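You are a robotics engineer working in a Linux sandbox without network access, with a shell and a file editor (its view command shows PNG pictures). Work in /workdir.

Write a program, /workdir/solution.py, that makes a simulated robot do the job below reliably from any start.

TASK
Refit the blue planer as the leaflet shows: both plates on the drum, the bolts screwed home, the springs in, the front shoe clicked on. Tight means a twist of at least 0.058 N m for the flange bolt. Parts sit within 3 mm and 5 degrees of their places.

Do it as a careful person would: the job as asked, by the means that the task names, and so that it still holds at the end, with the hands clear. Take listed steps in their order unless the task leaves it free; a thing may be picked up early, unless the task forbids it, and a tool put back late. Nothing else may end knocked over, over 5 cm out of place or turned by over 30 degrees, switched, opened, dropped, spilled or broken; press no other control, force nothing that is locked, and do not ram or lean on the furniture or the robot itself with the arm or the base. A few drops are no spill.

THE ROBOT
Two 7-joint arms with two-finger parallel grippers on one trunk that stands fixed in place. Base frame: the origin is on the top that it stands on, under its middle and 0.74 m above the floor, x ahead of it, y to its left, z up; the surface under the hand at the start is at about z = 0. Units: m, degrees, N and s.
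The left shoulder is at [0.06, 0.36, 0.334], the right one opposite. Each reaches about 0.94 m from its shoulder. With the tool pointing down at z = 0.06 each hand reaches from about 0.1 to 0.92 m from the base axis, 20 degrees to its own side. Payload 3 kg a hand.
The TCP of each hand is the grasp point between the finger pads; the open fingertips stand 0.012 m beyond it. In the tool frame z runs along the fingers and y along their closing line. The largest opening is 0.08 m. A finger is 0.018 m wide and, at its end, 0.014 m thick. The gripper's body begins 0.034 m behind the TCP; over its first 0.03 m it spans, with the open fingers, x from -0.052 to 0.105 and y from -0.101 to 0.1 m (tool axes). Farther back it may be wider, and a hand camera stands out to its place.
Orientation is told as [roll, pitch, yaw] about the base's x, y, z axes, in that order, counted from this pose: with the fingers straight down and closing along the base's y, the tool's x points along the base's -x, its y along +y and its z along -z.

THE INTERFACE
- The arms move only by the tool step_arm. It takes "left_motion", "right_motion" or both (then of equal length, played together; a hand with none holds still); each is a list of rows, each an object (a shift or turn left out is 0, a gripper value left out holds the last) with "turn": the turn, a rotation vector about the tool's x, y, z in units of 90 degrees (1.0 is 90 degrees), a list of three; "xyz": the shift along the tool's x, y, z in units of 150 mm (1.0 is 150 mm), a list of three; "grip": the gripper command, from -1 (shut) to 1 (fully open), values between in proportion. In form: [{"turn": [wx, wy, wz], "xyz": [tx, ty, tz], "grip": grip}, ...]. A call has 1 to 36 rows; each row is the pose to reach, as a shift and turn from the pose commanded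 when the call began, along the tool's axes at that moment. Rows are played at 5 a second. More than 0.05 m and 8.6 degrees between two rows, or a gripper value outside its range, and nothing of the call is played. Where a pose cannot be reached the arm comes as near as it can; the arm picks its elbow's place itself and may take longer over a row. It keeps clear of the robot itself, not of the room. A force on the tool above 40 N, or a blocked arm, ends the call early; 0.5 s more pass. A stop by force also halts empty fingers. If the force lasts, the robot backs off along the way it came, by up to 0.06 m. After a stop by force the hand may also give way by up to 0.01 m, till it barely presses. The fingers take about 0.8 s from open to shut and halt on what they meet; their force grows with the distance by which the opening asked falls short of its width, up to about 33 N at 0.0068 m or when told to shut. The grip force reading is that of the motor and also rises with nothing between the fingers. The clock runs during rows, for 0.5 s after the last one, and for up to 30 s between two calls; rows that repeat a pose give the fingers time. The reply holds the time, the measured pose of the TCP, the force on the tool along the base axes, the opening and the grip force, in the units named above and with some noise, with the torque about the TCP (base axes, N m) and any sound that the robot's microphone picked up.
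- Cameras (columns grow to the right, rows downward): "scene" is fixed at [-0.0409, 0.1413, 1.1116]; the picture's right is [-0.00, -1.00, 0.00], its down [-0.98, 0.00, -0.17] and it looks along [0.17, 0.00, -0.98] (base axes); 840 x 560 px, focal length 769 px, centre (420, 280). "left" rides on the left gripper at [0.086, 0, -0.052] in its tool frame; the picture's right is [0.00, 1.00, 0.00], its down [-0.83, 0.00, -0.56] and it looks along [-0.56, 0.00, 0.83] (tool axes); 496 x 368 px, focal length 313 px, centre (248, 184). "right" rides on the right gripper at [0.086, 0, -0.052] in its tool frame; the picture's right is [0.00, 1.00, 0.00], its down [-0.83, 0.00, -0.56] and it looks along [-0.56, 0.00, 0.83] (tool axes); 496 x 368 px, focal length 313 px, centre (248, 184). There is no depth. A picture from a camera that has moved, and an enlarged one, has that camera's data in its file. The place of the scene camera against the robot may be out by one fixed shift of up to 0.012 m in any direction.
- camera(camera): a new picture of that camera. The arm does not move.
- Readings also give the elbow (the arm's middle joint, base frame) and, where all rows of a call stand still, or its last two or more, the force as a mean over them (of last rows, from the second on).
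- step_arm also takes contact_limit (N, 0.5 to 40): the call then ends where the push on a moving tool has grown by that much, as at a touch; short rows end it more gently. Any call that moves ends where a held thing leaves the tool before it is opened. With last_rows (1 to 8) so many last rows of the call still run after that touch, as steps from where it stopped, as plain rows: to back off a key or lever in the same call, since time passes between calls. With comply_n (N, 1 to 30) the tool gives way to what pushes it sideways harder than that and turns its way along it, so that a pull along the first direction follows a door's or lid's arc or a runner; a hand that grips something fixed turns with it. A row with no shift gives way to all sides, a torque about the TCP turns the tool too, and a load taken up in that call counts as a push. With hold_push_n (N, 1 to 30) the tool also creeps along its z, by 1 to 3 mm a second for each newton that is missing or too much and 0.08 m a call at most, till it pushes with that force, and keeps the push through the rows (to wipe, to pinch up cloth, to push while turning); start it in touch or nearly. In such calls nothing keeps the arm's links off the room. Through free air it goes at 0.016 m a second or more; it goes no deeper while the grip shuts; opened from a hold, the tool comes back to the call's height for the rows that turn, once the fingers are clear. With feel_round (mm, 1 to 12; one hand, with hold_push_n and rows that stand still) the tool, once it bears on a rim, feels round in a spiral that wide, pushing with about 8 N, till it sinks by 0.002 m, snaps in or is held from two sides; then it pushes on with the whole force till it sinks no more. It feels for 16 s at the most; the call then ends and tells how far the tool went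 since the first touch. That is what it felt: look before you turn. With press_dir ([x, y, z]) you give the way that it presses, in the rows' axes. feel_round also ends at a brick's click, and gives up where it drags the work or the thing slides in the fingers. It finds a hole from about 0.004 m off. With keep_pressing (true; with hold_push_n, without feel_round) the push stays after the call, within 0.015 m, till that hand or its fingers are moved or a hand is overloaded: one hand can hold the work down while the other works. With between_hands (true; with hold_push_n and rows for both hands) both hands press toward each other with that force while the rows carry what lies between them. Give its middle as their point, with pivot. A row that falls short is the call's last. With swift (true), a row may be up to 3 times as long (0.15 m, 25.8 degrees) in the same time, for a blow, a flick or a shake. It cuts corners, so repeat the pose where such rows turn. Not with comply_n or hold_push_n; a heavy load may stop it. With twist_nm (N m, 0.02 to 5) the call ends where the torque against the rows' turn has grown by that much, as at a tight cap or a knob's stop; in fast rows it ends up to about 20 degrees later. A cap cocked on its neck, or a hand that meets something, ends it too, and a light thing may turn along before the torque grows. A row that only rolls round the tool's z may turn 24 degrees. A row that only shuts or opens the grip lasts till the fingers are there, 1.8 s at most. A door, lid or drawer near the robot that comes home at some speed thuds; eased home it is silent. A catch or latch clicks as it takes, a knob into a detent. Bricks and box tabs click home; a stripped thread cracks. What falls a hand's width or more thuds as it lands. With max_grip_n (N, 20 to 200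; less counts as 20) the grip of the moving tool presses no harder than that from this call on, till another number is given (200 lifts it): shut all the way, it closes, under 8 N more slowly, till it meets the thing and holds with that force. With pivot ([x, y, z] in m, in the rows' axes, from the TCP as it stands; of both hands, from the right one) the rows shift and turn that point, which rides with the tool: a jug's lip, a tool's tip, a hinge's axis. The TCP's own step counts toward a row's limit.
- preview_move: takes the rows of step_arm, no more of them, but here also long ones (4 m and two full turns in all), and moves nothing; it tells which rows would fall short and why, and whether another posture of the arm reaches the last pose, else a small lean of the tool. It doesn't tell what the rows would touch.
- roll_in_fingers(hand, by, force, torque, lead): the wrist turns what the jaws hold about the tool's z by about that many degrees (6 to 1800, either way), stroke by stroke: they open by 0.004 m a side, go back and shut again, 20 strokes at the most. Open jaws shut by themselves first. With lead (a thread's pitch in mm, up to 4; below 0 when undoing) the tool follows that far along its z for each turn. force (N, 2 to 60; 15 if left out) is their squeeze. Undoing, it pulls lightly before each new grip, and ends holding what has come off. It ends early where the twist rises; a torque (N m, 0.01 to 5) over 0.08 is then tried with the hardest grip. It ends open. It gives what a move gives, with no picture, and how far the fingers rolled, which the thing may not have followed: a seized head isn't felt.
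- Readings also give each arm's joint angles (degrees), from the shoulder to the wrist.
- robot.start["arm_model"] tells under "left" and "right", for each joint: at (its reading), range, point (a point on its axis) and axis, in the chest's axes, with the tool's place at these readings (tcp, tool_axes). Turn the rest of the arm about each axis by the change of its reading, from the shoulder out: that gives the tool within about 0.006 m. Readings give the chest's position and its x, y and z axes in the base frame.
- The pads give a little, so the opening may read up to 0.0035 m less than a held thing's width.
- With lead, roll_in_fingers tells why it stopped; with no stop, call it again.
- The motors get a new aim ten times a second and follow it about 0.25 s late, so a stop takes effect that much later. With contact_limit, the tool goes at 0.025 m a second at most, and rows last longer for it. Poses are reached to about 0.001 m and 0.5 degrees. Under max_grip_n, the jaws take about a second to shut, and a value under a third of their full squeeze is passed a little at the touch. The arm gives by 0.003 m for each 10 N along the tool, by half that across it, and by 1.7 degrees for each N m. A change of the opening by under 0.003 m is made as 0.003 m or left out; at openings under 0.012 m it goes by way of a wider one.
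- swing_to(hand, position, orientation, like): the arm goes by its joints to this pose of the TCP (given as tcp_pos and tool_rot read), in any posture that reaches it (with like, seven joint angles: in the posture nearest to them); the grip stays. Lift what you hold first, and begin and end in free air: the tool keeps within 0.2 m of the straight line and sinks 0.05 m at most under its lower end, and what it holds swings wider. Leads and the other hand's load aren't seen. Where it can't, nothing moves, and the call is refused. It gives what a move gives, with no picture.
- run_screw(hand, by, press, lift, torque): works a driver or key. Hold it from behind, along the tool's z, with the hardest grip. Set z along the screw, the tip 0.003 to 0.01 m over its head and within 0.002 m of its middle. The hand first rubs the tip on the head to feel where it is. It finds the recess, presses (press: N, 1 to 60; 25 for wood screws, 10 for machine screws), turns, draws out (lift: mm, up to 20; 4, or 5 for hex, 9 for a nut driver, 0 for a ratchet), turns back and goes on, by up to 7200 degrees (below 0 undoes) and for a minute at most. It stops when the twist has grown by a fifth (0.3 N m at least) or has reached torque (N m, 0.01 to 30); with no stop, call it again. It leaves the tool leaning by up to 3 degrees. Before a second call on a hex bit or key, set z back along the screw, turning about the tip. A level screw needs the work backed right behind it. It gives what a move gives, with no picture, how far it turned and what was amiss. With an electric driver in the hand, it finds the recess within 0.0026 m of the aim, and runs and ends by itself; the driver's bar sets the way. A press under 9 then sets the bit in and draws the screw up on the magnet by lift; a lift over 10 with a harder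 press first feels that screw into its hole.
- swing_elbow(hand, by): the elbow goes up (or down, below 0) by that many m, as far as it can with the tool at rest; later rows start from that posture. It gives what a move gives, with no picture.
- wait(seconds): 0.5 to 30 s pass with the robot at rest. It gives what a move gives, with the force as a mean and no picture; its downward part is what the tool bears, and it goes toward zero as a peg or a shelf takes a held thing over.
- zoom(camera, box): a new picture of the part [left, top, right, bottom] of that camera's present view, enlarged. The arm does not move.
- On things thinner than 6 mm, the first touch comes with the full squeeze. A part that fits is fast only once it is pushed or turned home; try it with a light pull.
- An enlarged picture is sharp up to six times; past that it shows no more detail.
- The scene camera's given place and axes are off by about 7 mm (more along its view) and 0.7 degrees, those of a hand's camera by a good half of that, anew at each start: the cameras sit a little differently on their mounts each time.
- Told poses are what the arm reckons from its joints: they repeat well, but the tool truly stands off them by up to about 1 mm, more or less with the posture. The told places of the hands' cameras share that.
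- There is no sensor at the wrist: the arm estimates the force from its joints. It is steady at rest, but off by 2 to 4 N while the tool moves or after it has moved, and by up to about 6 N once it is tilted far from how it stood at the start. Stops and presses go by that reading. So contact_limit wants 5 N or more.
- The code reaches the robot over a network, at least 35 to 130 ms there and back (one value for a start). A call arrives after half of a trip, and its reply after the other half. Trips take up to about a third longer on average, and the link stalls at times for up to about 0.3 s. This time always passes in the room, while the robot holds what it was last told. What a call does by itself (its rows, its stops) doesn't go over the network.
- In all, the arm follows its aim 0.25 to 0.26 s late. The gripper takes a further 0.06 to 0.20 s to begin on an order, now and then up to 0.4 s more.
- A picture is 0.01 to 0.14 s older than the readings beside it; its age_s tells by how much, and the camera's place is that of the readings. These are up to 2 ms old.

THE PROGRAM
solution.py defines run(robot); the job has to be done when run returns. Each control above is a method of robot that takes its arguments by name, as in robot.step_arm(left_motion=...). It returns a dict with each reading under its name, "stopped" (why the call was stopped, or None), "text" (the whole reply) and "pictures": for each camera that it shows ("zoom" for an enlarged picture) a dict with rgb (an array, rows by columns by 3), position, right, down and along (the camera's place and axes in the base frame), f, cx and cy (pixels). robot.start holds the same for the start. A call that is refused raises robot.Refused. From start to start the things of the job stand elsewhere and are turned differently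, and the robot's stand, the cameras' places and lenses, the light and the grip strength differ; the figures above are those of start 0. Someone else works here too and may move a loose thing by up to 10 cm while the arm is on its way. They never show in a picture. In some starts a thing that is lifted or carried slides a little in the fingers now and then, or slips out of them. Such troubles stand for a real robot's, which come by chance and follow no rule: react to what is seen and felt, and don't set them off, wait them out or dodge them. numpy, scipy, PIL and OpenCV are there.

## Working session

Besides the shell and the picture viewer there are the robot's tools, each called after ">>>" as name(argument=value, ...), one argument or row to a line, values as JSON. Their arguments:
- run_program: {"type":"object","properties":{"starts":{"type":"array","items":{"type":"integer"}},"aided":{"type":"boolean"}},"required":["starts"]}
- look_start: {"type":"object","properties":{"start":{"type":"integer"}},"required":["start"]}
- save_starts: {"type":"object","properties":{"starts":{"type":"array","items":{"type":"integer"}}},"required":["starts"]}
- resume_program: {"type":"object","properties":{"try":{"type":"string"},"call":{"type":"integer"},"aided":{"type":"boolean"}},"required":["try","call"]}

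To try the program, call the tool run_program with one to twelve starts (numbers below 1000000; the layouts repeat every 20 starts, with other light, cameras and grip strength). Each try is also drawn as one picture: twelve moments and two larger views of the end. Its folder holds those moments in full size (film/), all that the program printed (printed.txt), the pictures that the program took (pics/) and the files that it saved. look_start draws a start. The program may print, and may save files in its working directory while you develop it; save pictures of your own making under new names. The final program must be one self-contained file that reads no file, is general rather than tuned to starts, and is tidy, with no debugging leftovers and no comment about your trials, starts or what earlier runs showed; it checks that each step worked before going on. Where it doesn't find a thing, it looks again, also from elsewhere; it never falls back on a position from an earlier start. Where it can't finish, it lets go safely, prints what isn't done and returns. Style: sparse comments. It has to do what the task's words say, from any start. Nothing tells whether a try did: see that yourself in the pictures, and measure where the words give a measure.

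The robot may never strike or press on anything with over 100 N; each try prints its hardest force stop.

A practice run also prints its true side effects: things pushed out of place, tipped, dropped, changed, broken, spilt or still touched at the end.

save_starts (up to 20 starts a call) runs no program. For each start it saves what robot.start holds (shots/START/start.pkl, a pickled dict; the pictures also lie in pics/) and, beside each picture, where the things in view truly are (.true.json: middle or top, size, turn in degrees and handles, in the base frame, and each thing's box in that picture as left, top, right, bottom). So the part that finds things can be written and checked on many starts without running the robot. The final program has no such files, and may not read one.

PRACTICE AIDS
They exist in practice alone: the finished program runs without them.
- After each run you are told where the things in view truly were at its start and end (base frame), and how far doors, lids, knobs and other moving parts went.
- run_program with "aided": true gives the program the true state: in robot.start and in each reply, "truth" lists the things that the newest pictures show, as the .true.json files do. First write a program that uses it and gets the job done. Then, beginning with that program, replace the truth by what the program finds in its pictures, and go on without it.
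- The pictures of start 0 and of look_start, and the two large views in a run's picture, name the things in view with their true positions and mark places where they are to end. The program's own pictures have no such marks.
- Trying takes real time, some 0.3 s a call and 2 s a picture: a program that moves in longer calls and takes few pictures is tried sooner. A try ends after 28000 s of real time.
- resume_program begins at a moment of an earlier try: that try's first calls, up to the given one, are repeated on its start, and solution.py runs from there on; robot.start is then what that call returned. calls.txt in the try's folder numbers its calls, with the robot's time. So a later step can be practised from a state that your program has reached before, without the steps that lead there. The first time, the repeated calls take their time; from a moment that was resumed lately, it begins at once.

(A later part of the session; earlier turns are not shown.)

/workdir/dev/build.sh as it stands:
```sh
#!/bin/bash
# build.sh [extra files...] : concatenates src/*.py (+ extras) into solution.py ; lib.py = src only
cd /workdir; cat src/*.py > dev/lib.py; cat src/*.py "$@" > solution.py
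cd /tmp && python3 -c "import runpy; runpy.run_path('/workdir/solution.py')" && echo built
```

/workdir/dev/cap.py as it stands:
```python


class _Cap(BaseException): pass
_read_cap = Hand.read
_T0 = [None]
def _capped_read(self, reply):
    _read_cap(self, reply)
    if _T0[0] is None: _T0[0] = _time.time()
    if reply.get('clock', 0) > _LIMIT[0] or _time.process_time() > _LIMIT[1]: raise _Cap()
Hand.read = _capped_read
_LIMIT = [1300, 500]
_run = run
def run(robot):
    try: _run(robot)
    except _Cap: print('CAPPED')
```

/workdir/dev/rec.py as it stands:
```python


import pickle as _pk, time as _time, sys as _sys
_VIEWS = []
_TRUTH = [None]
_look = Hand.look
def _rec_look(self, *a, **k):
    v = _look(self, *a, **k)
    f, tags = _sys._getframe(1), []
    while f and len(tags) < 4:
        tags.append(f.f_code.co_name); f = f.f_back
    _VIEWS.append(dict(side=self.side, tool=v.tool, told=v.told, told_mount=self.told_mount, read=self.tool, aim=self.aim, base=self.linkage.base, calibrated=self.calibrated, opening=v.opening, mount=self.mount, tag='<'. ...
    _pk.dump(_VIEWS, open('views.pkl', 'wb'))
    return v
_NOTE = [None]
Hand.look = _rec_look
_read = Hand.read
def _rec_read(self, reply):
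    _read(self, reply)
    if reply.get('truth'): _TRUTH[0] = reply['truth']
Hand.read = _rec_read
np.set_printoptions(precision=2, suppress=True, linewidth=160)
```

```bash
cd /workdir; cat src/09_work.py
```

```text
# ---------------------------------------------------------------- ways to hold the parts

HOVER, SPREAD, TIGHT = 32, 23.4, 0.1
# By how much the fingers open beyond a part, and how clear they stay of other things.
ROOM = (7, 2.0), (5.5, 1.0), (4, 0.2)


def leaning(tilt, depth):
    """The tool's pose over a part's top, tilted about the closing line, with the fingers reaching this deep."""
    a = math.radians(abs(tilt))
    return at(z=9 * math.sin(a) + 8.6 * math.cos(a) - depth) @ ry(tilt) @ DOWN @ at(z=-3.4)


def swerve(tool):
    """How far the tool is from pointing down with its camera toward the robot."""
    return math.degrees(math.acos(min(1.0, -tool[2, 2]))) + 0.06 * abs(heading(-tool[:3, 0]))


class Hold:
    """The tool's pose on a part as the fingers meet it, and the part's pose and width in the shut hand."""

    def __init__(self, tool, width, cost, skew=np.eye(4), plain=True):
        self.meets, self.held, self.width, self.cost, self.plain = skew @ tool, inv(tool), width, cost, plain
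        self.on_hex, self.least = width == BOLT.width, width - 3.5


def top_holds(kind, skews=((0, 0),), asides=(0, 7, -7, 14, -14), shorts=(0, 1, 2.4), yaws=(0,), step=10):
    """Closing fingers turn a bolt onto its flats and right a spring, so these may be met askew."""
    return [Hold(rz(yaw) @ at(x=aside) @ leaning(tilt, kind.depth - short), kind.width,
                 0.5 * abs(tilt) + abs(roll) + 0.3 * abs(spin) + 30 * abs(aside) / kind.radius + 6 * short,
                 rz(spin) @ at(z=-3) @ rx(roll) @ at(z=3), not (aside or short and kind.round))
            for yaw, tilt, (roll, spin), aside, short in product(yaws, span(40, step), skews, asides, shorts)]


def side_holds(width, z, most):
    """A round part is pinched at this height near the ends of the fingers, from any side."""
    return [Hold(at(z=z) @ ry(tilt) @ DOWN @ at(x, 0, -7.6 - abs(x) / 4), width, 30 + tilt ** 2 / 300 + abs(x))
            for tilt, x in product(span(most, 5), (0, 4, -4))]


HOLDS = {
    **{kind: top_holds(kind, yaws=(0, 180), step=5) for kind in PLATES},
    BOLT: top_holds(BOLT, [(0, spin) for spin in span(18, 9)], (0,), (0, 1.5)) + side_holds(14, -6.6, 180),
    SPRING: top_holds(SPRING, [(roll, 0) for roll in span(12, 6)], (0, 2, -2), (0, 1.5)) + side_holds(14, -2.8, 120),
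    SHOE: top_holds(SHOE) + [Hold(at(33 * np.sign(tilt), 0, -8.3) @ rx(180) @ leaning(tilt, 7), SHOE.width, 30)
                             for tilt in span(50, 5) if tilt]}


def likenesses(thing, on_hex):
    """Turns of a part that make no difference to a hold."""
    if not thing.kind.round or on_hex:
        return turned(np.eye(4), 360, thing.kind.symmetry)
    ends = [np.eye(4)] + [at(z=-SPRING.height) @ rx(180)] * (thing.kind is SPRING)
    return [end @ rz(a + heading((thing.pose @ end)[2] if thing.tilt > 3 else (thing.pose @ end)[0] * [1, -1, 1, 1]))
            for end in ends for a in range(0, 360, 15)]


class Grip:
    """A hold on a given part, which is turned by one of its likenesses."""

    def __init__(self, thing, hold, likeness):
        self.thing, self.kind, self.hold, self.likeness = thing, thing.kind, hold, likeness
        self.tool, self.opening, self.reachable = thing.pose @ likeness @ hold.meets, hold.width, None
        self.cost = hold.cost + 0.3 * swerve(self.tool) + 50 * abs(self.tool[2, 1])


def grips(thing, plain=False):
    """The ways to take a part, the least awkward first; plain ones leave a margin and suit any spin."""
    found = []
    for on_hex in (False,) if plain and thing.lying else (False, True):
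        holds = [hold for hold in HOLDS[thing.kind] if hold.on_hex == on_hex and (hold.plain or not plain)]
        for likeness in likenesses(thing, on_hex) if holds else ():
            rises = (thing.pose @ likeness)[2] @ np.array([hold.meets for hold in holds])
            found += [Grip(thing, holds[i], likeness) for i in np.flatnonzero((rises[:, 2] < -0.55) & (abs(rises[:, 1]) < 0.5))]
    return sorted(found, key=lambda grip: grip.cost)


def pinches(thing, leans=range(-40, 61, 10), rolls=range(-24, 25, 12)):
    """Ways to take a part just as it lies, across its narrow way; it may turn between the closing fingers."""
    kind, points, found = thing.kind, carry(thing.pose, thing.kind.skin), []
    frames = [at(*thing.middle) @ rz(yaw) for yaw in range(0, 360, 6 if kind.round else 1)]
    if not kind.round:
        narrowest = turned_on(min(frames, key=lambda T: np.ptp(points @ T[:3, 1])), 180)
        frames = [T @ rx(roll) @ at(aside) for T, roll, aside in product(narrowest, rolls, span(36, 6))]
    for frame in frames:
        x, y, z = carry(inv(frame), points).T
        low, high = z[abs(x) < 8].min(initial=99), z[abs(x) < 8].max(initial=-99)
        ends = [low + 1, low + 3] + [high - 8.5, high - 6] * int(high - low > 16)
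        for end, lean in product([end for end in ends if end < high - 1], leans):
            tool = frame @ at(z=end) @ leaning(lean, 0)
            local = carry(inv(tool), points)
            between, beyond = (local[(abs(local[:, 0]) < 11) & (local[:, 2] < deep), 1] for deep in (13, 19))
            width = np.ptp(between) if len(between) else 99
            if width < 70 and local[:, 2].min() > -28 and (kind.round or np.ptp(beyond) < width + 3.5):
                cost = 4 * np.ptp(y) + 8 * (end - low) + np.linalg.norm(frame[:3, 3] - thing.middle)
                hold = Hold(inv(thing.pose) @ tool @ at(y=between.min() + width / 2), width, cost)
                hold.least = 2
                found.append(Grip(thing, hold, np.eye(4)))
    return found


class Goals:
    """Poses to bring a part to, on its seat or on the bench, and which holds are known to serve for that."""

    def __init__(self, poses, seated=False):
        self.poses, self.seated = np.reshape(poses, (-1, 4, 4)), seated
        self.served, self.stations = {}, {}


def entries(kind, seat):
    """The poses in which a part is let go: plates lean to clear the rear sole, bolts stand on their thread."""
    edge = at(0, -kind.width / 2, -kind.height)
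    if kind in PLATES:
        return Goals([seat @ edge @ rx(17) @ inv(edge)], True)
    return Goals(turned_on(at(z=BOLT_TRAVEL * (kind is BOLT)) @ seat, 15 if kind.round else 180), True)


def turned_on(T, step):
    return [T @ rz(a) for a in range(0, 360, step)]


def turning(tool, axis, by, step=15):
    """Poses that turn the tool about an upright line through a point."""
    count = max(1, math.ceil(abs(by) / step))
    return [at(*axis) @ rz(by * (i + 1) / count) @ at(*-axis) @ tool for i in range(count)]


# ---------------------------------------------------------------- handling the parts

class Porter(Scout):
    """Takes parts up and sets them down."""

    def __init__(self, robot):
        super().__init__(robot)
        self.taken = None
        self.start_afresh()

    def start_afresh(self):
        self.delivered, self.tried, self.visited, self.bumps = False, [], [], 0

    def roomy(self, ways, room=None, raise_by=0):
        """The grips that leave the hand room, the roomiest first, one for each way of turning the tool."""
        seen, room = set(), room or ROOM[:3 - self.bumps % 3]
        for (spare, need), grip in product(room, sorted(ways, key=lambda grip: grip.cost)):
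            turn, tool = (grip.thing, *grip.tool[:3, :3].round(1).ravel()), at(z=raise_by) @ grip.tool
            if turn not in seen and has_room(tool, grip.hold.width + spare, need, self.besides(grip.thing)):
                seen.add(turn)
                grip.opening = grip.hold.width + spare
                yield grip

    def settings(self, thing, hold, goals):
        """Tool poses that bring the held part to one of the goals, each with the poses to follow."""
        screws = hold.on_hex and goals.seated
        short = at(z={BOLT: 0 if screws else 1.8, SPRING: 3, SHOE: 2}.get(thing.kind, 7))
        tools = goals.poses @ inv(hold.held)
        tools = tools[tools[:, 2, 2] < (-0.55 if goals.seated else -0.25)]
        for tool in sorted(tools, key=lambda T: swerve(rz(-30 * screws) @ T)):
            then = [tool] + (turning(tool, (tool @ hold.held)[:3, 3], -60) if screws else [])
            if (all(has_room(short @ T, hold.width + 4, 0.5, self.besides(thing)) for T in then)
                    and self.can_reach(at(z=HOVER) @ tool, then)):
                yield tool, then

    def serves(self, grip, goals):
        key = grip.hold.held.tobytes()
        if key not in goals.served:
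            goals.served[key] = any(self.settings(grip.thing, grip.hold, goals))
        return goals.served[key]

    def within_reach(self, grip):
        if grip.reachable is None:
            grip.reachable = self.can_reach(at(z=HOVER) @ grip.tool, [grip.tool])
        return grip.reachable

    def holds(self, hold):
        return hold.least < self.hand.opening < hold.width + 1.5

    def pick(self, grip):
        hand, thing = self.hand, grip.thing
        before = Thing(thing.kind, thing.pose)
        self.look_again(thing)
        moved = at(*thing.middle - before.middle) if thing.kind.round else thing.pose @ inv(before.pose)
        tool = moved @ grip.tool
        hand.move(at(z=thing.kind.depth + 8) @ tool, speed=60, opening=grip.opening)
        if hand.feel(tool, 6, 20) and hand.tool[2, 3] - tool[2, 3] > 2:
            self.bumps += 1
            raise Trouble(f'the fingers met something on their way to the {thing.kind.name}')
        hand.grip(0)
        if not self.holds(grip.hold):
            raise Trouble(f'the {thing.kind.name} was not gripped')
        self.things.remove(thing)
        self.taken = tool
        hand.move(at(z=HOVER) @ hand.aim, speed=40)

    def in_hand(self, grip, held):
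        """The part's pose in the fingers, where it may have slid from the pose last known."""
        hand, kind = self.hand, grip.kind
        if not self.holds(grip.hold):
            raise Trouble(f'the {kind.name} has left the fingers')
        held = held @ inv(grip.likeness)
        view = hand.look(carry(hand.tool @ held, kind.shape.corners), 8)
        return between_fingers(kind, view, held) @ grip.likeness

    def present(self, grip, hold, goals):
        """Bring the held part over one of the goals, and give that."""
        for tool, then in islice(self.settings(grip.thing, hold, goals), 6):
            hanging = tool[2, 3] - carry(tool @ hold.held, grip.kind.shape.corners)[:, 2].min()
            with suppress(NoWay):
                self.travel(at(z=HOVER + 10 * (grip.kind is SHOE)) @ tool, then, hanging=hanging)
                return tool @ hold.held
        raise NoWay(f'the {grip.kind.name} cannot be set down')

    def align(self, grip, hold, goals):
        """The goal over which the held part is brought, and the hold as it is seen there."""
        for _ in range(4):
            part, self.delivered = self.present(grip, hold, goals), goals.seated
            expected, hold = hold, Hold(inv(self.in_hand(grip, hold.held)), hold.width, 0)
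            if gap(hold.held, expected.held)[1] < 6:
                return part, hold
        raise Trouble(f'the {grip.kind.name} does not sit still in the fingers')

    def let_go(self, kind):
        hand, self.taken = self.hand, None
        hand.grip(hand.opening + 5)
        hand.move(hand.aim @ at(z=-HOVER) if kind in PLATES else at(z=HOVER) @ hand.aim, speed=50)

    def set_down(self, grip, goals):
        hand, hold = self.hand, grip.hold
        part, hold = self.align(grip, hold, goals) if grip.kind.round else (self.present(grip, hold, goals), hold)
        tool = part @ inv(hold.held)
        hand.move(at(z=16) @ tool, speed=60)
        hand.feel(at(z=-1) @ tool, 5.5, 10)
        self.let_go(grip.kind)

    def insert(self, grip, goals):
        """Set the held part on its seat and let go of it; a bolt that is held by its head is started on its thread."""
        hand, kind, hold = self.hand, grip.kind, grip.hold
        clear, short = {BOLT: (9, 2.5), SPRING: (12, 5), SHOE: (30, 5)}.get(kind, (11, 8))
        for _ in range(3):
            part, hold = self.align(grip, hold, goals)
            self.register(Thing(kind, hand.tool @ hold.held))
            tool = part @ inv(hold.held)
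            hand.move(at(z=clear) @ tool, speed=60)
            hand.feel(at(z=-2) @ tool, 5.5, 10)
            if hand.tool[2, 3] - tool[2, 3] > short and kind not in PLATES:
                hand.feel_round(3)
            if hand.tool[2, 3] - tool[2, 3] < short:
                if hold.on_hex and swerve(tool) < 15:
                    hand.move(at(z=-1) @ hand.aim)
                    hand.play(turning(hand.aim, part[:3, 3], -60, 7.5))
                return self.let_go(kind)
        raise Trouble(f'the {kind.name} did not go in')

    def bring(self, ways, goals):
        """Carry a part to one of the goals by the first of these grips that will do; False if none does."""
        for grip in islice((g for g in ways if self.serves(g, goals) and self.within_reach(g)), 12):
            if self.approach(grip.tool, [], grip.opening + 14 * grip.kind.round):
                self.pick(grip)
                (self.insert if goals.seated else self.set_down)(grip, goals)
                return True
        return False

    def approach(self, tool, then, opening):
        """Go to a place just over the tool's pose; False if there is no way to, or it was twice of no use."""
        with suppress(NoWay):
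            if sum(np.less(gap(tool, T), (3, 8)).all() for T in self.tried) < 2:
                self.tried.append(tool)
                self.travel(at(z=HOVER) @ tool, [tool, *then], opening)
                return True
        return False

    def recover(self):
        """Put back what is held, draw the hand up and forget where the loose parts were."""
        hand, taken, self.taken = self.hand, self.taken, None
        hand.aim = hand.tool
        if taken is not None:
            with suppress(Trouble, self.robot.Refused):
                if hand.opening > 2:
                    hand.move(at(z=HOVER) @ hand.aim, speed=50)
                    self.travel(at(z=HOVER) @ taken)
                    hand.feel(taken, 6, 20)
                    self.delivered = False
            self.lost_at = np.r_[hand.tool[:2, 3], floors(hand.tool[:3, 3]).max()]
        with suppress(Trouble, self.robot.Refused):
            hand.grip(max(hand.opening, 12) + 4)
            hand.move(at(z=HOVER) @ hand.aim, speed=50)
        self.forget()
```

```bash
cd /workdir; sed -i 's/_LIMIT = \[1300, 500\]/_LIMIT = [3000, 800]/' dev/cap.py; dev/build.sh dev/rec.py dev/trace.py dev/cap.py
```

```text
built
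```

>>> run_program(
  starts=[20,21,23,25,26,27,28],
)

```text
start 20: the program ran to its end; ended at 2160 s after 1029 calls; force stops 0; side effects: none; picture: runs/055_start20/film.png
truly, at the start (base frame, m): setting plate middle [0.144, 0.2, 0.021], turned -90.0 degrees; drum clamp plate middle [0.144, 0.148, 0.022], turned -90.0 degrees; shoe spring middle [0.147, -0.101, 0.014], turned -87.0 degrees; shoe spring middle [0.163, -0.071, 0.014], turned -90.0 degrees; flange bolt middle [0.091, 0.134, 0.007], turned -62.0 degrees; flange bolt middle [0.161, 0.105, 0.022], turned -90.0 degrees; flange bolt middle [0.146, 0.081, 0.022], turned -90.0 degrees; front shoe middle [0.14, -0.201, 0.014], turned -84.0 degrees; planer leaflet middle [0.478, 0.329, 0.133], turned -83.0 degrees
truly, at the end (base frame, m): setting plate middle [0.277, -0.04, 0.153], turned -90.0 degrees; drum clamp plate middle [0.277, -0.04, 0.156], turned -90.0 degrees; shoe spring middle [0.299, -0.096, 0.147], turned 6.0 degrees; shoe spring middle [0.255, -0.096, 0.147], turned -111.0 degrees; flange bolt middle [0.277, -0.04, 0.155], turned 163.0 degrees; flange bolt middle [0.25, -0.04, 0.155], turned -73.0 degrees; flange bolt middle [0.304, -0.04, 0.155], turned -75.0 degrees; front shoe middle [0.277, -0.096, 0.149], turned -90.0 degrees; pivot nut middle [0.277, -0.42, 0.049], turned -90.0 degrees
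Setback: row 3 steps farther than a row can; nothing moved.
Setback: the fingers met something on their way to the bolt.
Setback: the fingers met something on their way to the bolt.

start 21: the program ran to its end; ended at 1241 s after 551 calls; force stops 0; side effects: none; picture: runs/055_start21/film.png
truly, at the start (base frame, m): setting plate middle [0.244, 0.2, 0.021], turned -90.0 degrees; drum clamp plate middle [0.244, 0.148, 0.022], turned -90.0 degrees; shoe spring middle [0.225, -0.071, 0.014], turned -90.0 degrees; shoe spring middle [0.263, -0.071, 0.014], turned -90.0 degrees; flange bolt middle [0.231, 0.105, 0.022], turned -90.0 degrees; flange bolt middle [0.261, 0.105, 0.022], turned -90.0 degrees; flange bolt middle [0.246, 0.081, 0.022], turned -90.0 degrees; front shoe middle [0.244, -0.129, 0.025], turned -90.0 degrees; planer leaflet middle [0.564, 0.235, 0.133], turned -76.0 degrees
truly, at the end (base frame, m): setting plate middle [0.377, -0.04, 0.153], turned -90.0 degrees; drum clamp plate middle [0.377, -0.04, 0.156], turned -90.0 degrees; shoe spring middle [0.355, -0.096, 0.147], turned -54.0 degrees; shoe spring middle [0.399, -0.096, 0.147], turned -83.0 degrees; flange bolt middle [0.377, -0.04, 0.155], turned -78.0 degrees; flange bolt middle [0.35, -0.04, 0.155], turned -73.0 degrees; flange bolt middle [0.404, -0.04, 0.155], turned -78.0 degrees; front shoe middle [0.377, -0.096, 0.149], turned -90.0 degrees; pivot nut middle [0.377, -0.42, 0.049], turned -90.0 degrees

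start 23: the program ran to its end; ended at 1263 s after 578 calls; force stops 0; side effects: none; picture: runs/055_start23/film.png
truly, at the start (base frame, m): setting plate middle [0.244, 0.35, 0.021], turned -90.0 degrees; drum clamp plate middle [0.244, 0.298, 0.022], turned -90.0 degrees; shoe spring middle [0.225, 0.079, 0.014], turned -90.0 degrees; shoe spring middle [0.268, 0.055, 0.014], turned -92.0 degrees; flange bolt middle [0.231, 0.255, 0.022], turned -90.0 degrees; flange bolt middle [0.261, 0.255, 0.022], turned -90.0 degrees; flange bolt middle [0.246, 0.231, 0.022], turned -90.0 degrees; front shoe middle [0.309, -0.099, 0.017], turned 109.0 degrees; planer leaflet middle [0.541, 0.495, 0.133], turned -79.0 degrees; door key middle [0.333, 0.816, 0.044], turned -90.0 degrees
truly, at the end (base frame, m): setting plate middle [0.377, 0.11, 0.153], turned -90.0 degrees; drum clamp plate middle [0.377, 0.11, 0.156], turned -90.0 degrees; shoe spring middle [0.355, 0.054, 0.147], turned -86.0 degrees; shoe spring middle [0.399, 0.054, 0.147], turned 26.0 degrees; flange bolt middle [0.377, 0.11, 0.155], turned -77.0 degrees; flange bolt middle [0.35, 0.11, 0.155], turned -75.0 degrees; flange bolt middle [0.404, 0.11, 0.155], turned -74.0 degrees; front shoe middle [0.377, 0.054, 0.149], turned 90.0 degrees; pivot nut middle [0.377, -0.27, 0.049], turned -90.0 degrees

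start 25: the program ran to its end; ended at 1386 s after 610 calls; force stops 0; side effects: none; picture: runs/055_start25/film.png
truly, at the start (base frame, m): setting plate middle [0.194, 0.25, 0.021], turned -90.0 degrees; drum clamp plate middle [0.194, 0.198, 0.022], turned -90.0 degrees; shoe spring middle [0.175, -0.021, 0.014], turned -90.0 degrees; shoe spring middle [0.214, -0.022, 0.014], turned -108.0 degrees; flange bolt middle [0.181, 0.155, 0.022], turned -90.0 degrees; flange bolt middle [0.211, 0.155, 0.022], turned -90.0 degrees; flange bolt middle [0.196, 0.131, 0.022], turned -90.0 degrees; front shoe middle [0.18, -0.119, 0.018], turned -105.0 degrees; planer leaflet middle [0.521, 0.306, 0.133], turned -87.0 degrees; door key middle [0.283, 0.716, 0.044], turned -90.0 degrees; door knob middle [0.283, 0.765, 0.045], turned -90.0 degrees
truly, at the end (base frame, m): setting plate middle [0.327, 0.01, 0.153], turned -90.0 degrees; drum clamp plate middle [0.327, 0.01, 0.156], turned -90.0 degrees; shoe spring middle [0.305, -0.046, 0.147], turned -116.0 degrees; shoe spring middle [0.348, -0.046, 0.147], turned -111.0 degrees; flange bolt middle [0.327, 0.01, 0.155], turned -77.0 degrees; flange bolt middle [0.3, 0.01, 0.155], turned -71.0 degrees; flange bolt middle [0.354, 0.01, 0.155], turned -69.0 degrees; front shoe middle [0.327, -0.046, 0.149], turned -90.0 degrees; pivot nut middle [0.327, -0.37, 0.049], turned -90.0 degrees

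start 26: the program ran to its end; ended at 2216 s after 1081 calls; force stops 0; side effects: none; picture: runs/055_start26/film.png
truly, at the start (base frame, m): setting plate middle [0.244, 0.2, 0.021], turned -90.0 degrees; drum clamp plate middle [0.244, 0.148, 0.022], turned -90.0 degrees; shoe spring middle [0.249, -0.101, 0.014], turned -88.0 degrees; shoe spring middle [0.263, -0.071, 0.014], turned -90.0 degrees; flange bolt middle [0.231, 0.105, 0.022], turned -90.0 degrees; flange bolt middle [0.261, 0.105, 0.022], turned -90.0 degrees; flange bolt middle [0.246, 0.081, 0.022], turned -90.0 degrees; front shoe middle [0.251, -0.185, 0.02], turned -179.0 degrees; planer leaflet middle [0.557, 0.299, 0.133], turned -73.0 degrees
truly, at the end (base frame, m): drum clamp plate middle [0.377, -0.04, 0.156], turned -90.0 degrees; shoe spring middle [0.399, -0.096, 0.147], turned -20.0 degrees; shoe spring middle [0.354, -0.096, 0.147], turned -94.0 degrees; flange bolt middle [0.404, -0.04, 0.155], turned -77.0 degrees; flange bolt middle [0.35, -0.04, 0.155], turned -76.0 degrees; flange bolt middle [0.377, -0.04, 0.155], turned -19.0 degrees; front shoe middle [0.377, -0.096, 0.149], turned -90.0 degrees
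Setback: the right arm was stopped: stopped in row 10 (right hand): the held thing left the tool; the commanded pose is now the measured one.
Setback: no bolt was found.
Setback: the left arm was stopped: stopped in row 2 (left hand): the arm was blocked (arm near the robot's body); the commanded pose is now the measured one.

start 27: the program ran to its end; ended at 1382 s after 607 calls; force stops 0; side effects: none; picture: runs/055_start27/film.png
truly, at the start (base frame, m): setting plate middle [0.244, 0.2, 0.021], turned -90.0 degrees; drum clamp plate middle [0.244, 0.148, 0.022], turned -90.0 degrees; shoe spring middle [0.25, -0.1, 0.014], turned -91.0 degrees; shoe spring middle [0.263, -0.071, 0.014], turned -90.0 degrees; flange bolt middle [0.231, 0.105, 0.022], turned -90.0 degrees; flange bolt middle [0.261, 0.105, 0.022], turned -90.0 degrees; flange bolt middle [0.239, 0.07, 0.022], turned -34.0 degrees; front shoe middle [0.239, -0.203, 0.014], turned -87.0 degrees; planer leaflet middle [0.547, 0.333, 0.133], turned -77.0 degrees
truly, at the end (base frame, m): setting plate middle [0.377, -0.04, 0.153], turned -90.0 degrees; drum clamp plate middle [0.377, -0.04, 0.156], turned -90.0 degrees; shoe spring middle [0.399, -0.096, 0.147], turned -159.0 degrees; shoe spring middle [0.355, -0.096, 0.147], turned -112.0 degrees; flange bolt middle [0.35, -0.04, 0.155], turned -73.0 degrees; flange bolt middle [0.404, -0.04, 0.155], turned -75.0 degrees; flange bolt middle [0.377, -0.04, 0.155], turned -17.0 degrees; front shoe middle [0.377, -0.096, 0.149], turned -90.0 degrees; pivot nut middle [0.377, -0.42, 0.049], turned -90.0 degrees

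start 28: the program ran to its end; ended at 1413 s after 629 calls; force stops 0; side effects: none; picture: runs/055_start28/film.png
truly, at the start (base frame, m): setting plate middle [0.244, 0.25, 0.021], turned -90.0 degrees; drum clamp plate middle [0.244, 0.198, 0.022], turned -90.0 degrees; shoe spring middle [0.225, -0.021, 0.014], turned -90.0 degrees; shoe spring middle [0.262, -0.02, 0.014], turned -86.0 degrees; flange bolt middle [0.231, 0.155, 0.022], turned -90.0 degrees; flange bolt middle [0.261, 0.155, 0.022], turned -90.0 degrees; flange bolt middle [0.246, 0.131, 0.022], turned -90.0 degrees; planer leaflet middle [0.594, 0.38, 0.133], turned -91.0 degrees
truly, at the end (base frame, m): setting plate middle [0.377, 0.01, 0.153], turned -90.0 degrees; drum clamp plate middle [0.377, 0.01, 0.156], turned -90.0 degrees; shoe spring middle [0.355, -0.046, 0.147], turned -84.0 degrees; shoe spring middle [0.399, -0.046, 0.147], turned -83.0 degrees; flange bolt middle [0.404, 0.01, 0.155], turned -76.0 degrees; flange bolt middle [0.35, 0.01, 0.155], turned -78.0 degrees; flange bolt middle [0.377, 0.01, 0.155], turned -78.0 degrees; front shoe middle [0.377, -0.046, 0.149], turned 90.0 degrees; pivot nut middle [0.377, -0.37, 0.049], turned -90.0 degrees
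Setback: the left arm was stopped: stopped in row 7 (left hand): the held thing left the tool; the commanded pose is now the measured one.
```

```bash
cd /workdir; cat dev/tr.sh; grep -n "Setback" runs/055_start20/trace.txt runs/055_start26/trace.txt; awk '$1>250 && $1<1500' runs/055_start20/trace.txt | grep -v "swing\|rebase" | cut -c1-220 | head -90
```

```text
#!/bin/bash
# tr.sh RUN from to [width]: trace lines between robot times, shortened
awk -v a=$2 -v b=$3 '$1>=a && $1<=b' /workdir/runs/$1/trace.txt | grep -vE "bring_out|rebase|swing" | sed -E 's/ +/ /g; s/\[0s\]//; s/ -> None//; s/\[ /[/g; s/ \]/]/g; s/(left|right) hand/h/' | cut -c1-${4:-170}
runs/055_start20/trace.txt:46:  321 PRINT Setback: row 3 steps farther than a row can; nothing moved.
runs/055_start20/trace.txt:77:  870 PRINT Setback: the fingers met something on their way to the bolt.
runs/055_start20/trace.txt:90:  929 PRINT Setback: the fingers met something on their way to the bolt.
runs/055_start26/trace.txt:59:  764 PRINT Setback: the right arm was stopped: stopped in row 10 (right hand): the held thing left the tool; the commanded pose is now the measured one.
runs/055_start26/trace.txt:129: 1239 PRINT Setback: no bolt was found.
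runs/055_start26/trace.txt:163: 1442 PRINT Setback: the left arm was stopped: stopped in row 2 (left hand): the arm was blocked (arm near the robot's body); the commanded pose is now the measured one.
  321 screw  RAISED Refused row 3 steps farther than a row can; nothing moved []
  321 PRINT Setback: row 3 steps farther than a row can; nothing moved.
  324 recover () -> None  [0s] 
  324 bring_out (right) -> None  [0s] 
  329 inspect  -> bolt@[-27.3  -0.    7. ] yaw 30 tilt 0  [1.51] [1s] 
  503    stop: the twist at the wrist rose to the torque ask  at [-27.2    0.24  19.91] F [1.11 1.79 2.3 ] o 16.0
  504 screw  -> True  [0s] 
  509 inspect  -> bolt@[-27.2   0.1   3.8] yaw 17 tilt 0  [1.54] [1s] 
  509 bring_out (right) -> None  [0s] 
  522 examine  -> bolt@[-186.   174.7 -144.7] yaw -39 tilt 101  [0.35, 1.33, 1.33] [12s] 
  547 examine  -> bolt@[-130.8  121.5 -129.5] yaw 0 tilt 0  [0.61, 1.59] [7s] 
  547 scan ([-133.  185. -140.]) -> None  [19s] 
  562 look_again (bolt@[-130.9  121.2 -129.6] yaw 0 tilt 0 ) -> None [1.55, 1.57] [0s] 
  569 pick (grip bolt@[-130.9  121.2 -129.6] yaw 0 tilt 0  tool [-130.8  121.5 -113.4   -0.     0.     0. ] w 10 o 17.0) -> None  [0s] 
  572 in_hand  -> [-0.  -0.1  6.9 -0.1  0.3  0.1]  [0s] slid [-0.  -0.1 -0.4 -0.1  0.3  0.1]
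  576    stop: row 6 (right hand): touche now lies on the ro  at [26.61  0.15 24.99] F [0.1 0.7 3.8] o 8.7
  578    stop: row 3 (right hand): touche now lies on the ro  at [26.61  0.15 24.99] F [-0.2 -0.7  3. ] o 8.7
  584 insert  -> None  [0s] 
  591 inspect  -> bolt@[26.7 -0.2  8.6] yaw 30 tilt 0  [1.51] [1s] 
  837    stop: the twist at the wrist rose to the torque ask  at [27.49 -0.14 19.35] F [-0.9  0.5  3.6] o 16.0
  838 screw  -> True  [0s] 
  843 inspect  -> bolt@[27.  -0.2  3.7] yaw 15 tilt 0  [1.57] [1s] 
  843 bring_out (right) -> None  [0s] 
  852 scan ([ 160. -110. -152.]) -> None  [0s] 
  865 look_again (bolt@[-185.5  174.4 -144.7] yaw -39 tilt 102 ) -> None [1.5, 1.39] [0s] 
  869    stop: row 5 (right hand): touche now lies on the ro  at [-187.27  173.25 -132.69] F [1.3  0.29 4.1 ] o 21.1
  870    stop: row 2 (right hand): touche now lies on the ro  at [-187.27  173.25 -132.69] F [1.2  1.29 2.5 ] o 20.9
  870 pick (grip bolt@[-185.5  174.4 -144.7] yaw -39 tilt 102  tool [-187.8  173.2 -135.6   32.3   11.7 -137.2] w 14 o 21.0) RAISED Trouble the fingers met something on their way to the bolt []
  870 lay  RAISED Trouble the fingers met something on their way to the bolt []
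  870 PRINT Setback: the fingers met something on their way to the bolt.
  873 recover () -> None  [0s] 
  873 bring_out (right) -> None  [0s] 
  892 examine  -> bolt@[-185.5  174.9 -144.7] yaw -39 tilt 102  [0.42, 1.3, 1.3] [12s] 
  892 scan ([-133.  185. -140.]) -> None  [13s] 
  911 scan ([ 160. -110. -152.]) -> None  [0s] 
  924 look_again (bolt@[-185.5  174.7 -144.7] yaw -39 tilt 102 ) -> None [1.48, 1.36] [0s] 
  928    stop: row 5 (right hand): touche now lies on the ro  at [-187.64  173.36 -133.02] F [-0.7  0.9  3.1] o 21.1
  929    stop: row 2 (right hand): touche now lies on the ro  at [-187.74  173.26 -133.02] F [0.3 1.2 2.9] o 20.9
  929 pick (grip bolt@[-185.5  174.7 -144.7] yaw -39 tilt 102  tool [-187.4  173.3 -135.7   32.5   11.7 -137.2] w 14 o 21.0) RAISED Trouble the fingers met something on their way to the bolt []
  929 lay  RAISED Trouble the fingers met something on their way to the bolt []
  929 PRINT Setback: the fingers met something on their way to the bolt.
  932 recover () -> None  [0s] 
  932 bring_out (right) -> None  [0s] 
  951 examine  -> bolt@[-185.6  174.8 -144.7] yaw -39 tilt 102  [0.42, 1.32, 1.32] [15s] 
  951 scan ([-133.  185. -140.]) -> None  [15s] 
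  972 scan ([ 160. -110. -152.]) -> None  [0s] 
  986 look_again (bolt@[-185.8  174.7 -144.7] yaw -39 tilt 102 ) -> None [1.51, 1.39] [0s] 
  993 pick (grip bolt@[-185.8  174.7 -144.7] yaw -39 tilt 102  tool [-190.5  170.7 -136.6    1.9    0.7 -140.3] w 14 o 21.0) -> None  [0s] 
 1002 in_hand  -> [ -2.4  -0.1   9.4   4.4 -79.8  -5.3]  [0s] slid [ 0.1  0.9 -0.3  6.3  0.1 -1.1]
 1011 in_hand  -> [ -2.4  -0.1   9.3   1.2 -79.9  -1.4]  [0s] slid [ 0.  -0.7 -0.  -4.6 -0.1  0.8]
 1015    stop: row 10 (right hand): touche now lies on the r  at [ 162.4  -108.94 -135.4 ] F [1.11 2.49 3.1 ] o 12.3
 1019 set_down  -> None  [1s] 
 1019 lay  -> [ 160. -110. -152.]  [6s] 
 1034 examine  -> bolt@[ 159.1 -110.3 -146. ] yaw 99 tilt 68  [0.33, 1.29, 0.62] [8s] 
 1034 scan ([ 160. -110. -152.]) -> None  [8s] 
 1049 look_again (bolt@[ 159.1 -110.2 -146. ] yaw 100 tilt 68 ) -> None [1.25, 1.27] [0s] 
 1055 pick (grip bolt@[ 159.1 -110.2 -146. ] yaw 100 tilt 68  tool [ 160.5 -109.4 -135.6   -6.1   22.3   30. ] w 14 o 21.0) -> None  [0s] 
 1061 in_hand  -> [-8.7 -0.1  4.4 -0.3 45.  -0.4]  [0s] slid [-0.  -0.1  0.5 -0.4 -0.  -0.2]
 1069 set_down  -> None  [0s] 
 1069 lay  -> [  0.  130.   13.3]  [1s] 
 1078 scan_planer  -> None [1.51] [8s] 
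 1088 look_again (bolt@[  0.8 130.4  23. ] yaw 15 tilt 0 ) -> None [1.57, 1.53] [0s] 
 1094 pick (grip bolt@[  0.8 130.4  23. ] yaw 15 tilt 0  tool [  0.8 130.4  38.8   0.    0.   15.5] w 10 o 17.0) -> None  [0s] 
 1097 in_hand  -> [-0.  -0.   7.1  0.  -0.  -0.6]  [0s] slid [-0.  -0.  -0.2  0.  -0.  -0.6]
 1101    stop: row 6 (right hand): touche now lies on the ro  at [-0.17  0.12 25.39] F [0.1 1.1 4.5] o 8.7
 1102    stop: row 3 (right hand): touche now lies on the ro  at [-0.17  0.12 25.39] F [-1.19  1.5   3.6 ] o 8.7
 1108 insert  -> None  [1s] 
 1113 inspect  -> bolt@[-0.2  0.2  8.5] yaw 30 tilt 0  [1.49] [1s] 
 1358    stop: the twist at the wrist rose to the torque ask  at [ 0.86  0.34 20.22] F [-0.11 -1.1   2.  ] o 16.0
 1359 screw  -> True  [0s] 
 1364 inspect  -> bolt@[-0.2  0.1  3.6] yaw 13 tilt 0  [1.57] [1s] 
 1398 bring_out (left) -> None  [2s] 
 1416 examine  -> front shoe@[-137.8 -160.2 -138.2] yaw 6 tilt 42  [0.37, 1.29, 1.29] [9s] 
 1434 examine  -> spring@[-129.5  -61.1 -137.5] yaw 115 tilt 0  [1.8] [3s] 
 1434 scan ([-139.3 -160.  -135. ], False) -> None  [12s] 
 1456 examine  -> spring@[-113.5  -31.5 -137.5] yaw 120 tilt 0  [2.25] [3s] 
 1456 scan ([-133.  -55. -140.]) -> None  [15s] 
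 1463 look_again (spring@[-113.5  -31.2 -137.5] yaw 121 tilt 0 ) -> None [1.79, 2.05] [0s] 
 1469 pick (grip spring@[-113.5  -31.2 -137.5] yaw 121 tilt 0  tool [-115.8  -33.  -122.7    7.2   -9.2   13.5] w 14 o 21.0) -> None  [0s] 
 1473 in_hand  -> [-1.4  0.   6.8  0.4 10.5 -1.3]  [1s] slid [-0.1  0.   0.1  0.3  0.5 -1.3]
 1477    stop: row 8 (left hand): touche now lies on the row  at [-24.71 -56.7    9.52] F [-0.3 -1.5 -0.7] o 12.3
 1481 insert  -> None  [1s] 
 1487 inspect  -> spring@[-22.5 -56.3  -4.6] yaw 0 tilt 0  [2.05] [1s] 
 1487 bring_out (left) -> None  [0s] 
 1488 lay  -> None  [4s] 
 1488 move_out  -> None  [2s] 
```

View /workdir/runs/055_start26/film.png

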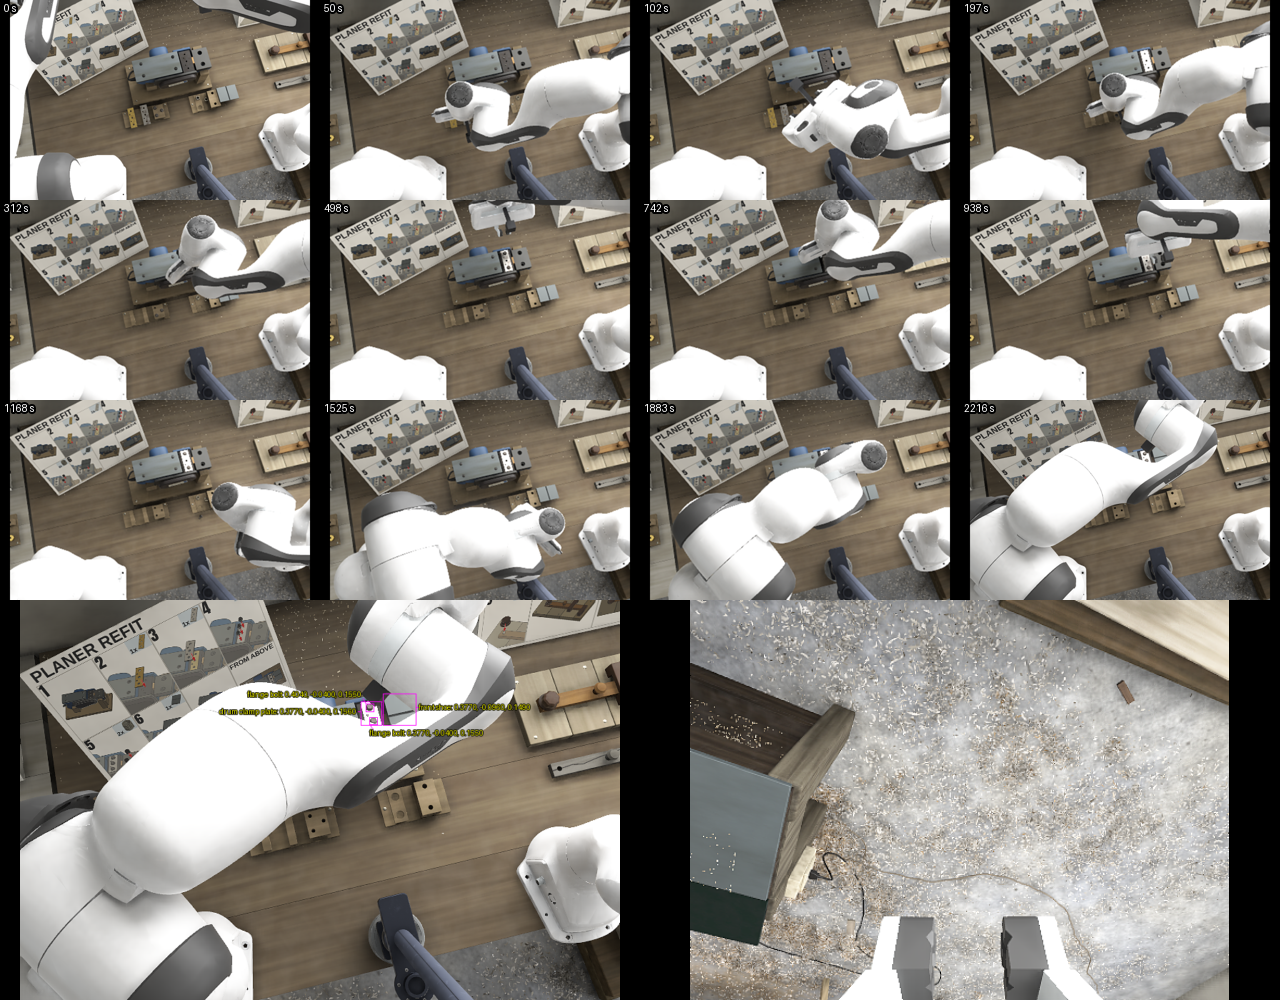

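```bash
cd /workdir; dev/tr.sh 055_start26 745 1620 200; echo; dev/tr.sh 055_start20 230 325 200; grep -n "roll\|step_arm" runs/055_start20/calls.txt | awk -F'[ :]+' '1' | sed -n 1,3p; grep -n -B6 -A2 -i "refus" runs/055_start20/calls.txt | cut -c1-200 | head -30
```

```text
 750 inspect -> bolt@[27.6 -0.1 3.2] yaw 13 tilt 0 [1.45] [1s] 
 756 look_again (bolt@[-130.9 121.5 -129.4] yaw -0 tilt 0 ) [1.43, 1.44]  
 762 pick (grip bolt@[-130.9 121.5 -129.4] yaw -0 tilt 0 tool [-131.1 121.5 -113.3 0. -0. -0.1] w 10 o 17.0)  
 764 stop: row 10 (h): the held thing left the ['heard: thud'] at [-56.71 52.18 75.15] F [-1.2 -0.7 -0.4] o 0.0
 764 insert RAISED Trouble the right arm was stopped: stopped in row 10 (h): the held thing left the tool; the commanded pose is now the measured one []
 764 PRINT Setback: the right arm was stopped: stopped in row 10 (h): the held thing left the tool; the commanded pose is now the measured one.
 767 recover ()  
 773 scan_planer [0.82, 1.07, 0.12] [16s] 
 793 scan_planer [0.85, 0.93, 0.0] [27s] 
 825 scan_planer [0.39, 0.57, 0.04] [17s] 
 846 scan_planer [0.96, 1.09, 0.27] [23s] 
 874 scan_planer [0.58, 0.98, 0.03] [16s] 
 906 examine -> spring@[-114. -31.1 -137.5] yaw 57 tilt 0 [2.24] [3s] 
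 906 scan ([-73. 65. -140.]) [3s] 
 925 examine -> spring@[-127.6 -61.2 -137.5] yaw 111 tilt 0 [1.95] [3s] 
 925 scan ([-73. 35. -140.]) [3s] 
 931 scan ([-73. 95. -140.])  
 933 scan ([-73. 5. -140.])  
 935 scan ([-73. 125. -140.])  
 947 examine -> front shoe@[-125.8 -144.9 -132.7] yaw 91 tilt 8 [0.21, 1.47, 1.47] [11s] 
 971 examine [0.55, 0.67, 0.52] [20s] 
 971 scan ([-129.5 -128.6 -135.], False) [32s] 
 971 scan ([-73. -25. -140.]) [32s] 
 995 scan ([-43. 155. -140.])  
 997 scan ([-163. 65. -140.])  
 1002 scan ([47. -25. -140.])  
 1006 scan ([-43. 185. -140.])  
 1016 scan ([77. 65. -140.])  
 1024 scan ([-43. -85. -140.])  
 1032 scan ([77. 95. -140.])  
 1038 scan ([-13. -85. -140.])  
 1040 scan ([17. -85. -140.])  
 1043 scan ([-163. 185. -140.])  
 1047 scan ([47. -85. -140.])  
 1051 scan ([-253. 65. -140.])  
 1064 scan ([71.7 352.4 -135.], False)  
 1064 scan ([-13. 245. -140.])  
 1080 examine [0.57, 0.56, 0.83] [28s] 
 1080 scan ([-223. -55. -140.]) [29s] 
 1114 scan ([77. 245. -140.])  
 1117 scan ([-253. 185. -140.])  
 1123 scan ([137. -85. -140.])  
 1130 scan ([-103. 305. -140.])  
 1135 scan ([-43. -205. -140.])  
 1138 scan ([47. -205. -140.])  
 1142 scan ([-313. -55. -140.])  
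 1144 scan ([-223. -175. -140.])  
 1150 scan ([-193. 305. -140.])  
 1156 scan ([227. 5. -140.])  
 1159 scan ([167. -175. -140.])  
 1164 scan ([-133. -265. -140.])  
 1170 scan ([-424.1 -170.8 -135.], False)  
 1170 scan ([-313. -175. -140.])  
 1176 scan ([47. -295. -140.])  
 1181 scan ([287. -85. -140.])  
 1185 scan ([137. -265. -140.])  
 1203 scan ([41.9 467.2 -135.], False)  
 1203 scan ([-43. 425. -140.])  
 1213 scan ([-133. 425. -140.])  
 1221 scan ([287. -205. -140.])  
 1239 examine RAISED NoWay there is no way to look there []
 1239 examine RAISED NoWay there is no way to look there []
 1239 scan ([-206.1 622.9 -135.], False) [9s] 
 1239 scan ([-193. 485. -140.]) [9s] 
 1239 PRINT Setback: no bolt was found.
 1249 recover ()  
 1285 scan ([-133. 185. -140.])  
 1287 scan ([-223. 185. -140.])  
 1289 scan ([-43. 185. -140.])  
 1291 scan ([-43. 155. -140.])  
 1311 examine -> bolt@[-189.4 -21.9 -145.9] yaw 21 tilt 68 [0.43, 1.45, 1.45] [13s] 
 1341 examine -> spring@[-113.2 -31.1 -137.5] yaw 122 tilt 0 [1.83] [2s] 
 1341 scan ([-133. 65. -140.]) [16s] 
 1341 lay [1s] 
 1353 scan ([-260. -40. -152.])  
 1365 look_again (bolt@[-189.8 -22.4 -145.9] yaw 22 tilt 68 ) [1.51, 1.46]  
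 1370 pick (grip bolt@[-189.8 -22.4 -145.9] yaw 22 tilt 68 tool [-189.9 -23. -139. -0. -0. -24.] w 14 o 21.3)  
 1382 in_hand -> [-7.5 -2. 3. -37.7 56.2 -18.8]  slid [0. -0.1 -0.5 -0.3 -0.4 -0.3]
 1387 stop: row 10 (h): touche now lies on the ro at [-259. -38.83 -139.22] F [-1.7 -2.2 -0.7] o 12.3
 1388 stop: row 2 (h): touche now lies on the row at [-259.1 -39.23 -139.12] F [-1.8 -1.6 -0.2] o 12.3
 1391 set_down  
 1391 move_out -> [-260. -40. -152.] [13s] 
 1415 examine -> bolt@[-261.1 -39.3 -146.] yaw 68 tilt 68 [0.48, 1.5, 1.5] [14s] 
 1415 scan ([-260. -40. -152.]) [14s] 
 1441 look_again (bolt@[-259.9 -40.2 -146.] yaw 68 tilt 68 ) [1.4, 1.45]  
 1442 stop: row 2 (h): the arm was blocked (arm n at [-259.96 -39.7 -105.44] F [-0.41 -3. 0.1] o 21.3
 1442 pick (grip bolt@[-259.9 -40.2 -146.] yaw 68 tilt 68 tool [-261.1 -39.3 -135.9 -11.5 9.1 102.6] w 14 o 21.0) RAISED Trouble the left arm was stopped: stopped in row 2 (h): the arm was blocked (ar
 1442 lay RAISED Trouble the left arm was stopped: stopped in row 2 (h): the arm was blocked (arm near the robot's body); the commanded pose is now the measured one []
 1442 PRINT Setback: the left arm was stopped: stopped in row 2 (h): the arm was blocked (arm near the robot's body); the commanded pose is now the measured one.
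 1445 recover ()  
 1456 scan ([-133. 185. -140.])  
 1458 scan ([-223. 185. -140.])  
 1460 scan ([-43. 185. -140.])  
 1462 scan ([-43. 155. -140.])  
 1481 examine -> spring@[-113.1 -31.2 -137.5] yaw 122 tilt 0 [1.84] [3s] 
 1481 scan ([-133. 65. -140.]) [3s] 
 1488 scan ([-133. 305. -140.])  
 1493 scan ([70.9 353.2 -135.], False)  
 1493 scan ([-13. 245. -140.])  
 1507 examine -> bolt@[-260.7 -39.6 -146.] yaw 68 tilt 68 [0.51, 1.51, 1.51] [15s] 
 1507 scan ([-223. 65. -140.]) [15s] 
 1535 look_again (bolt@[-260.1 -40.3 -146.] yaw 68 tilt 68 ) [1.41, 1.46]  
 1541 pick (grip bolt@[-260.1 -40.3 -146.] yaw 68 tilt 68 tool [-260.7 -39.5 -135.9 -11.6 9.2 102.7] w 14 o 21.0)  
 1555 in_hand -> [-9.4 -0. 4.6 0.7 55.4 0.6]  slid [-0. 0.1 -0.3 0.9 0.4 0.2]
 1560 stop: row 10 (h): touche now lies on the ro at [-4.03 137.91 27.55] F [-0.6 -1.4 0.4] o 12.3
 1560 stop: row 2 (h): touche now lies on the row at [-3.93 137.71 27.55] F [-0.7 -1.1 0.5] o 12.3
 1563 set_down [1s] 
 1563 lay -> [0. 130. 13.3] [3s] 
 1576 scan_planer [1.65] [7s] 
 1586 look_again (bolt@[0.4 129.8 22.2] yaw -14 tilt 0 ) [1.61, 1.64]  
 1592 pick (grip bolt@[0.4 129.8 22.2] yaw -14 tilt 0 tool [0.7 129.8 38. -0. -0. -14.3] w 10 o 17.0)  
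 1594 in_hand -> [0. -0. 7.2 -0.8 0.4 -0.2]  slid [-0. -0.1 -0.1 -0.8 0.4 -0.2]
 1598 stop: row 7 (h): touche now lies on the row at [0.11 0.45 25.39] F [-0.3 -2.4 -0.9] o 8.7
 1599 stop: row 3 (h): touche now lies on the row at [0.11 0.45 25.39] F [-0.3 -2.4 -0.7] o 8.7
 1604 insert [1s] 
 1612 inspect -> bolt@[0.6 0.3 7.9] yaw 30 tilt 0 [1.71] [2s] 

 233 stop: row 6 (h): touche now lies on the ro at [-27.5 0.53 25.59] F [-0.1 0.3 2.4] o 8.7
 234 stop: row 3 (h): touche now lies on the ro at [-27.4 0.63 25.59] F [-0.4 0.2 3.7] o 8.7
 240 insert  
 246 inspect -> bolt@[-27.1 -0.2 8.5] yaw 28 tilt 0 [1.47] [1s] 
 321 screw RAISED Refused row 3 steps farther than a row can; nothing moved []
 321 PRINT Setback: row 3 steps farther than a row can; nothing moved.
 324 recover ()  
4:4 8.3 s step_arm
8:8 16.3 s step_arm
13:13 20.6 s step_arm
```

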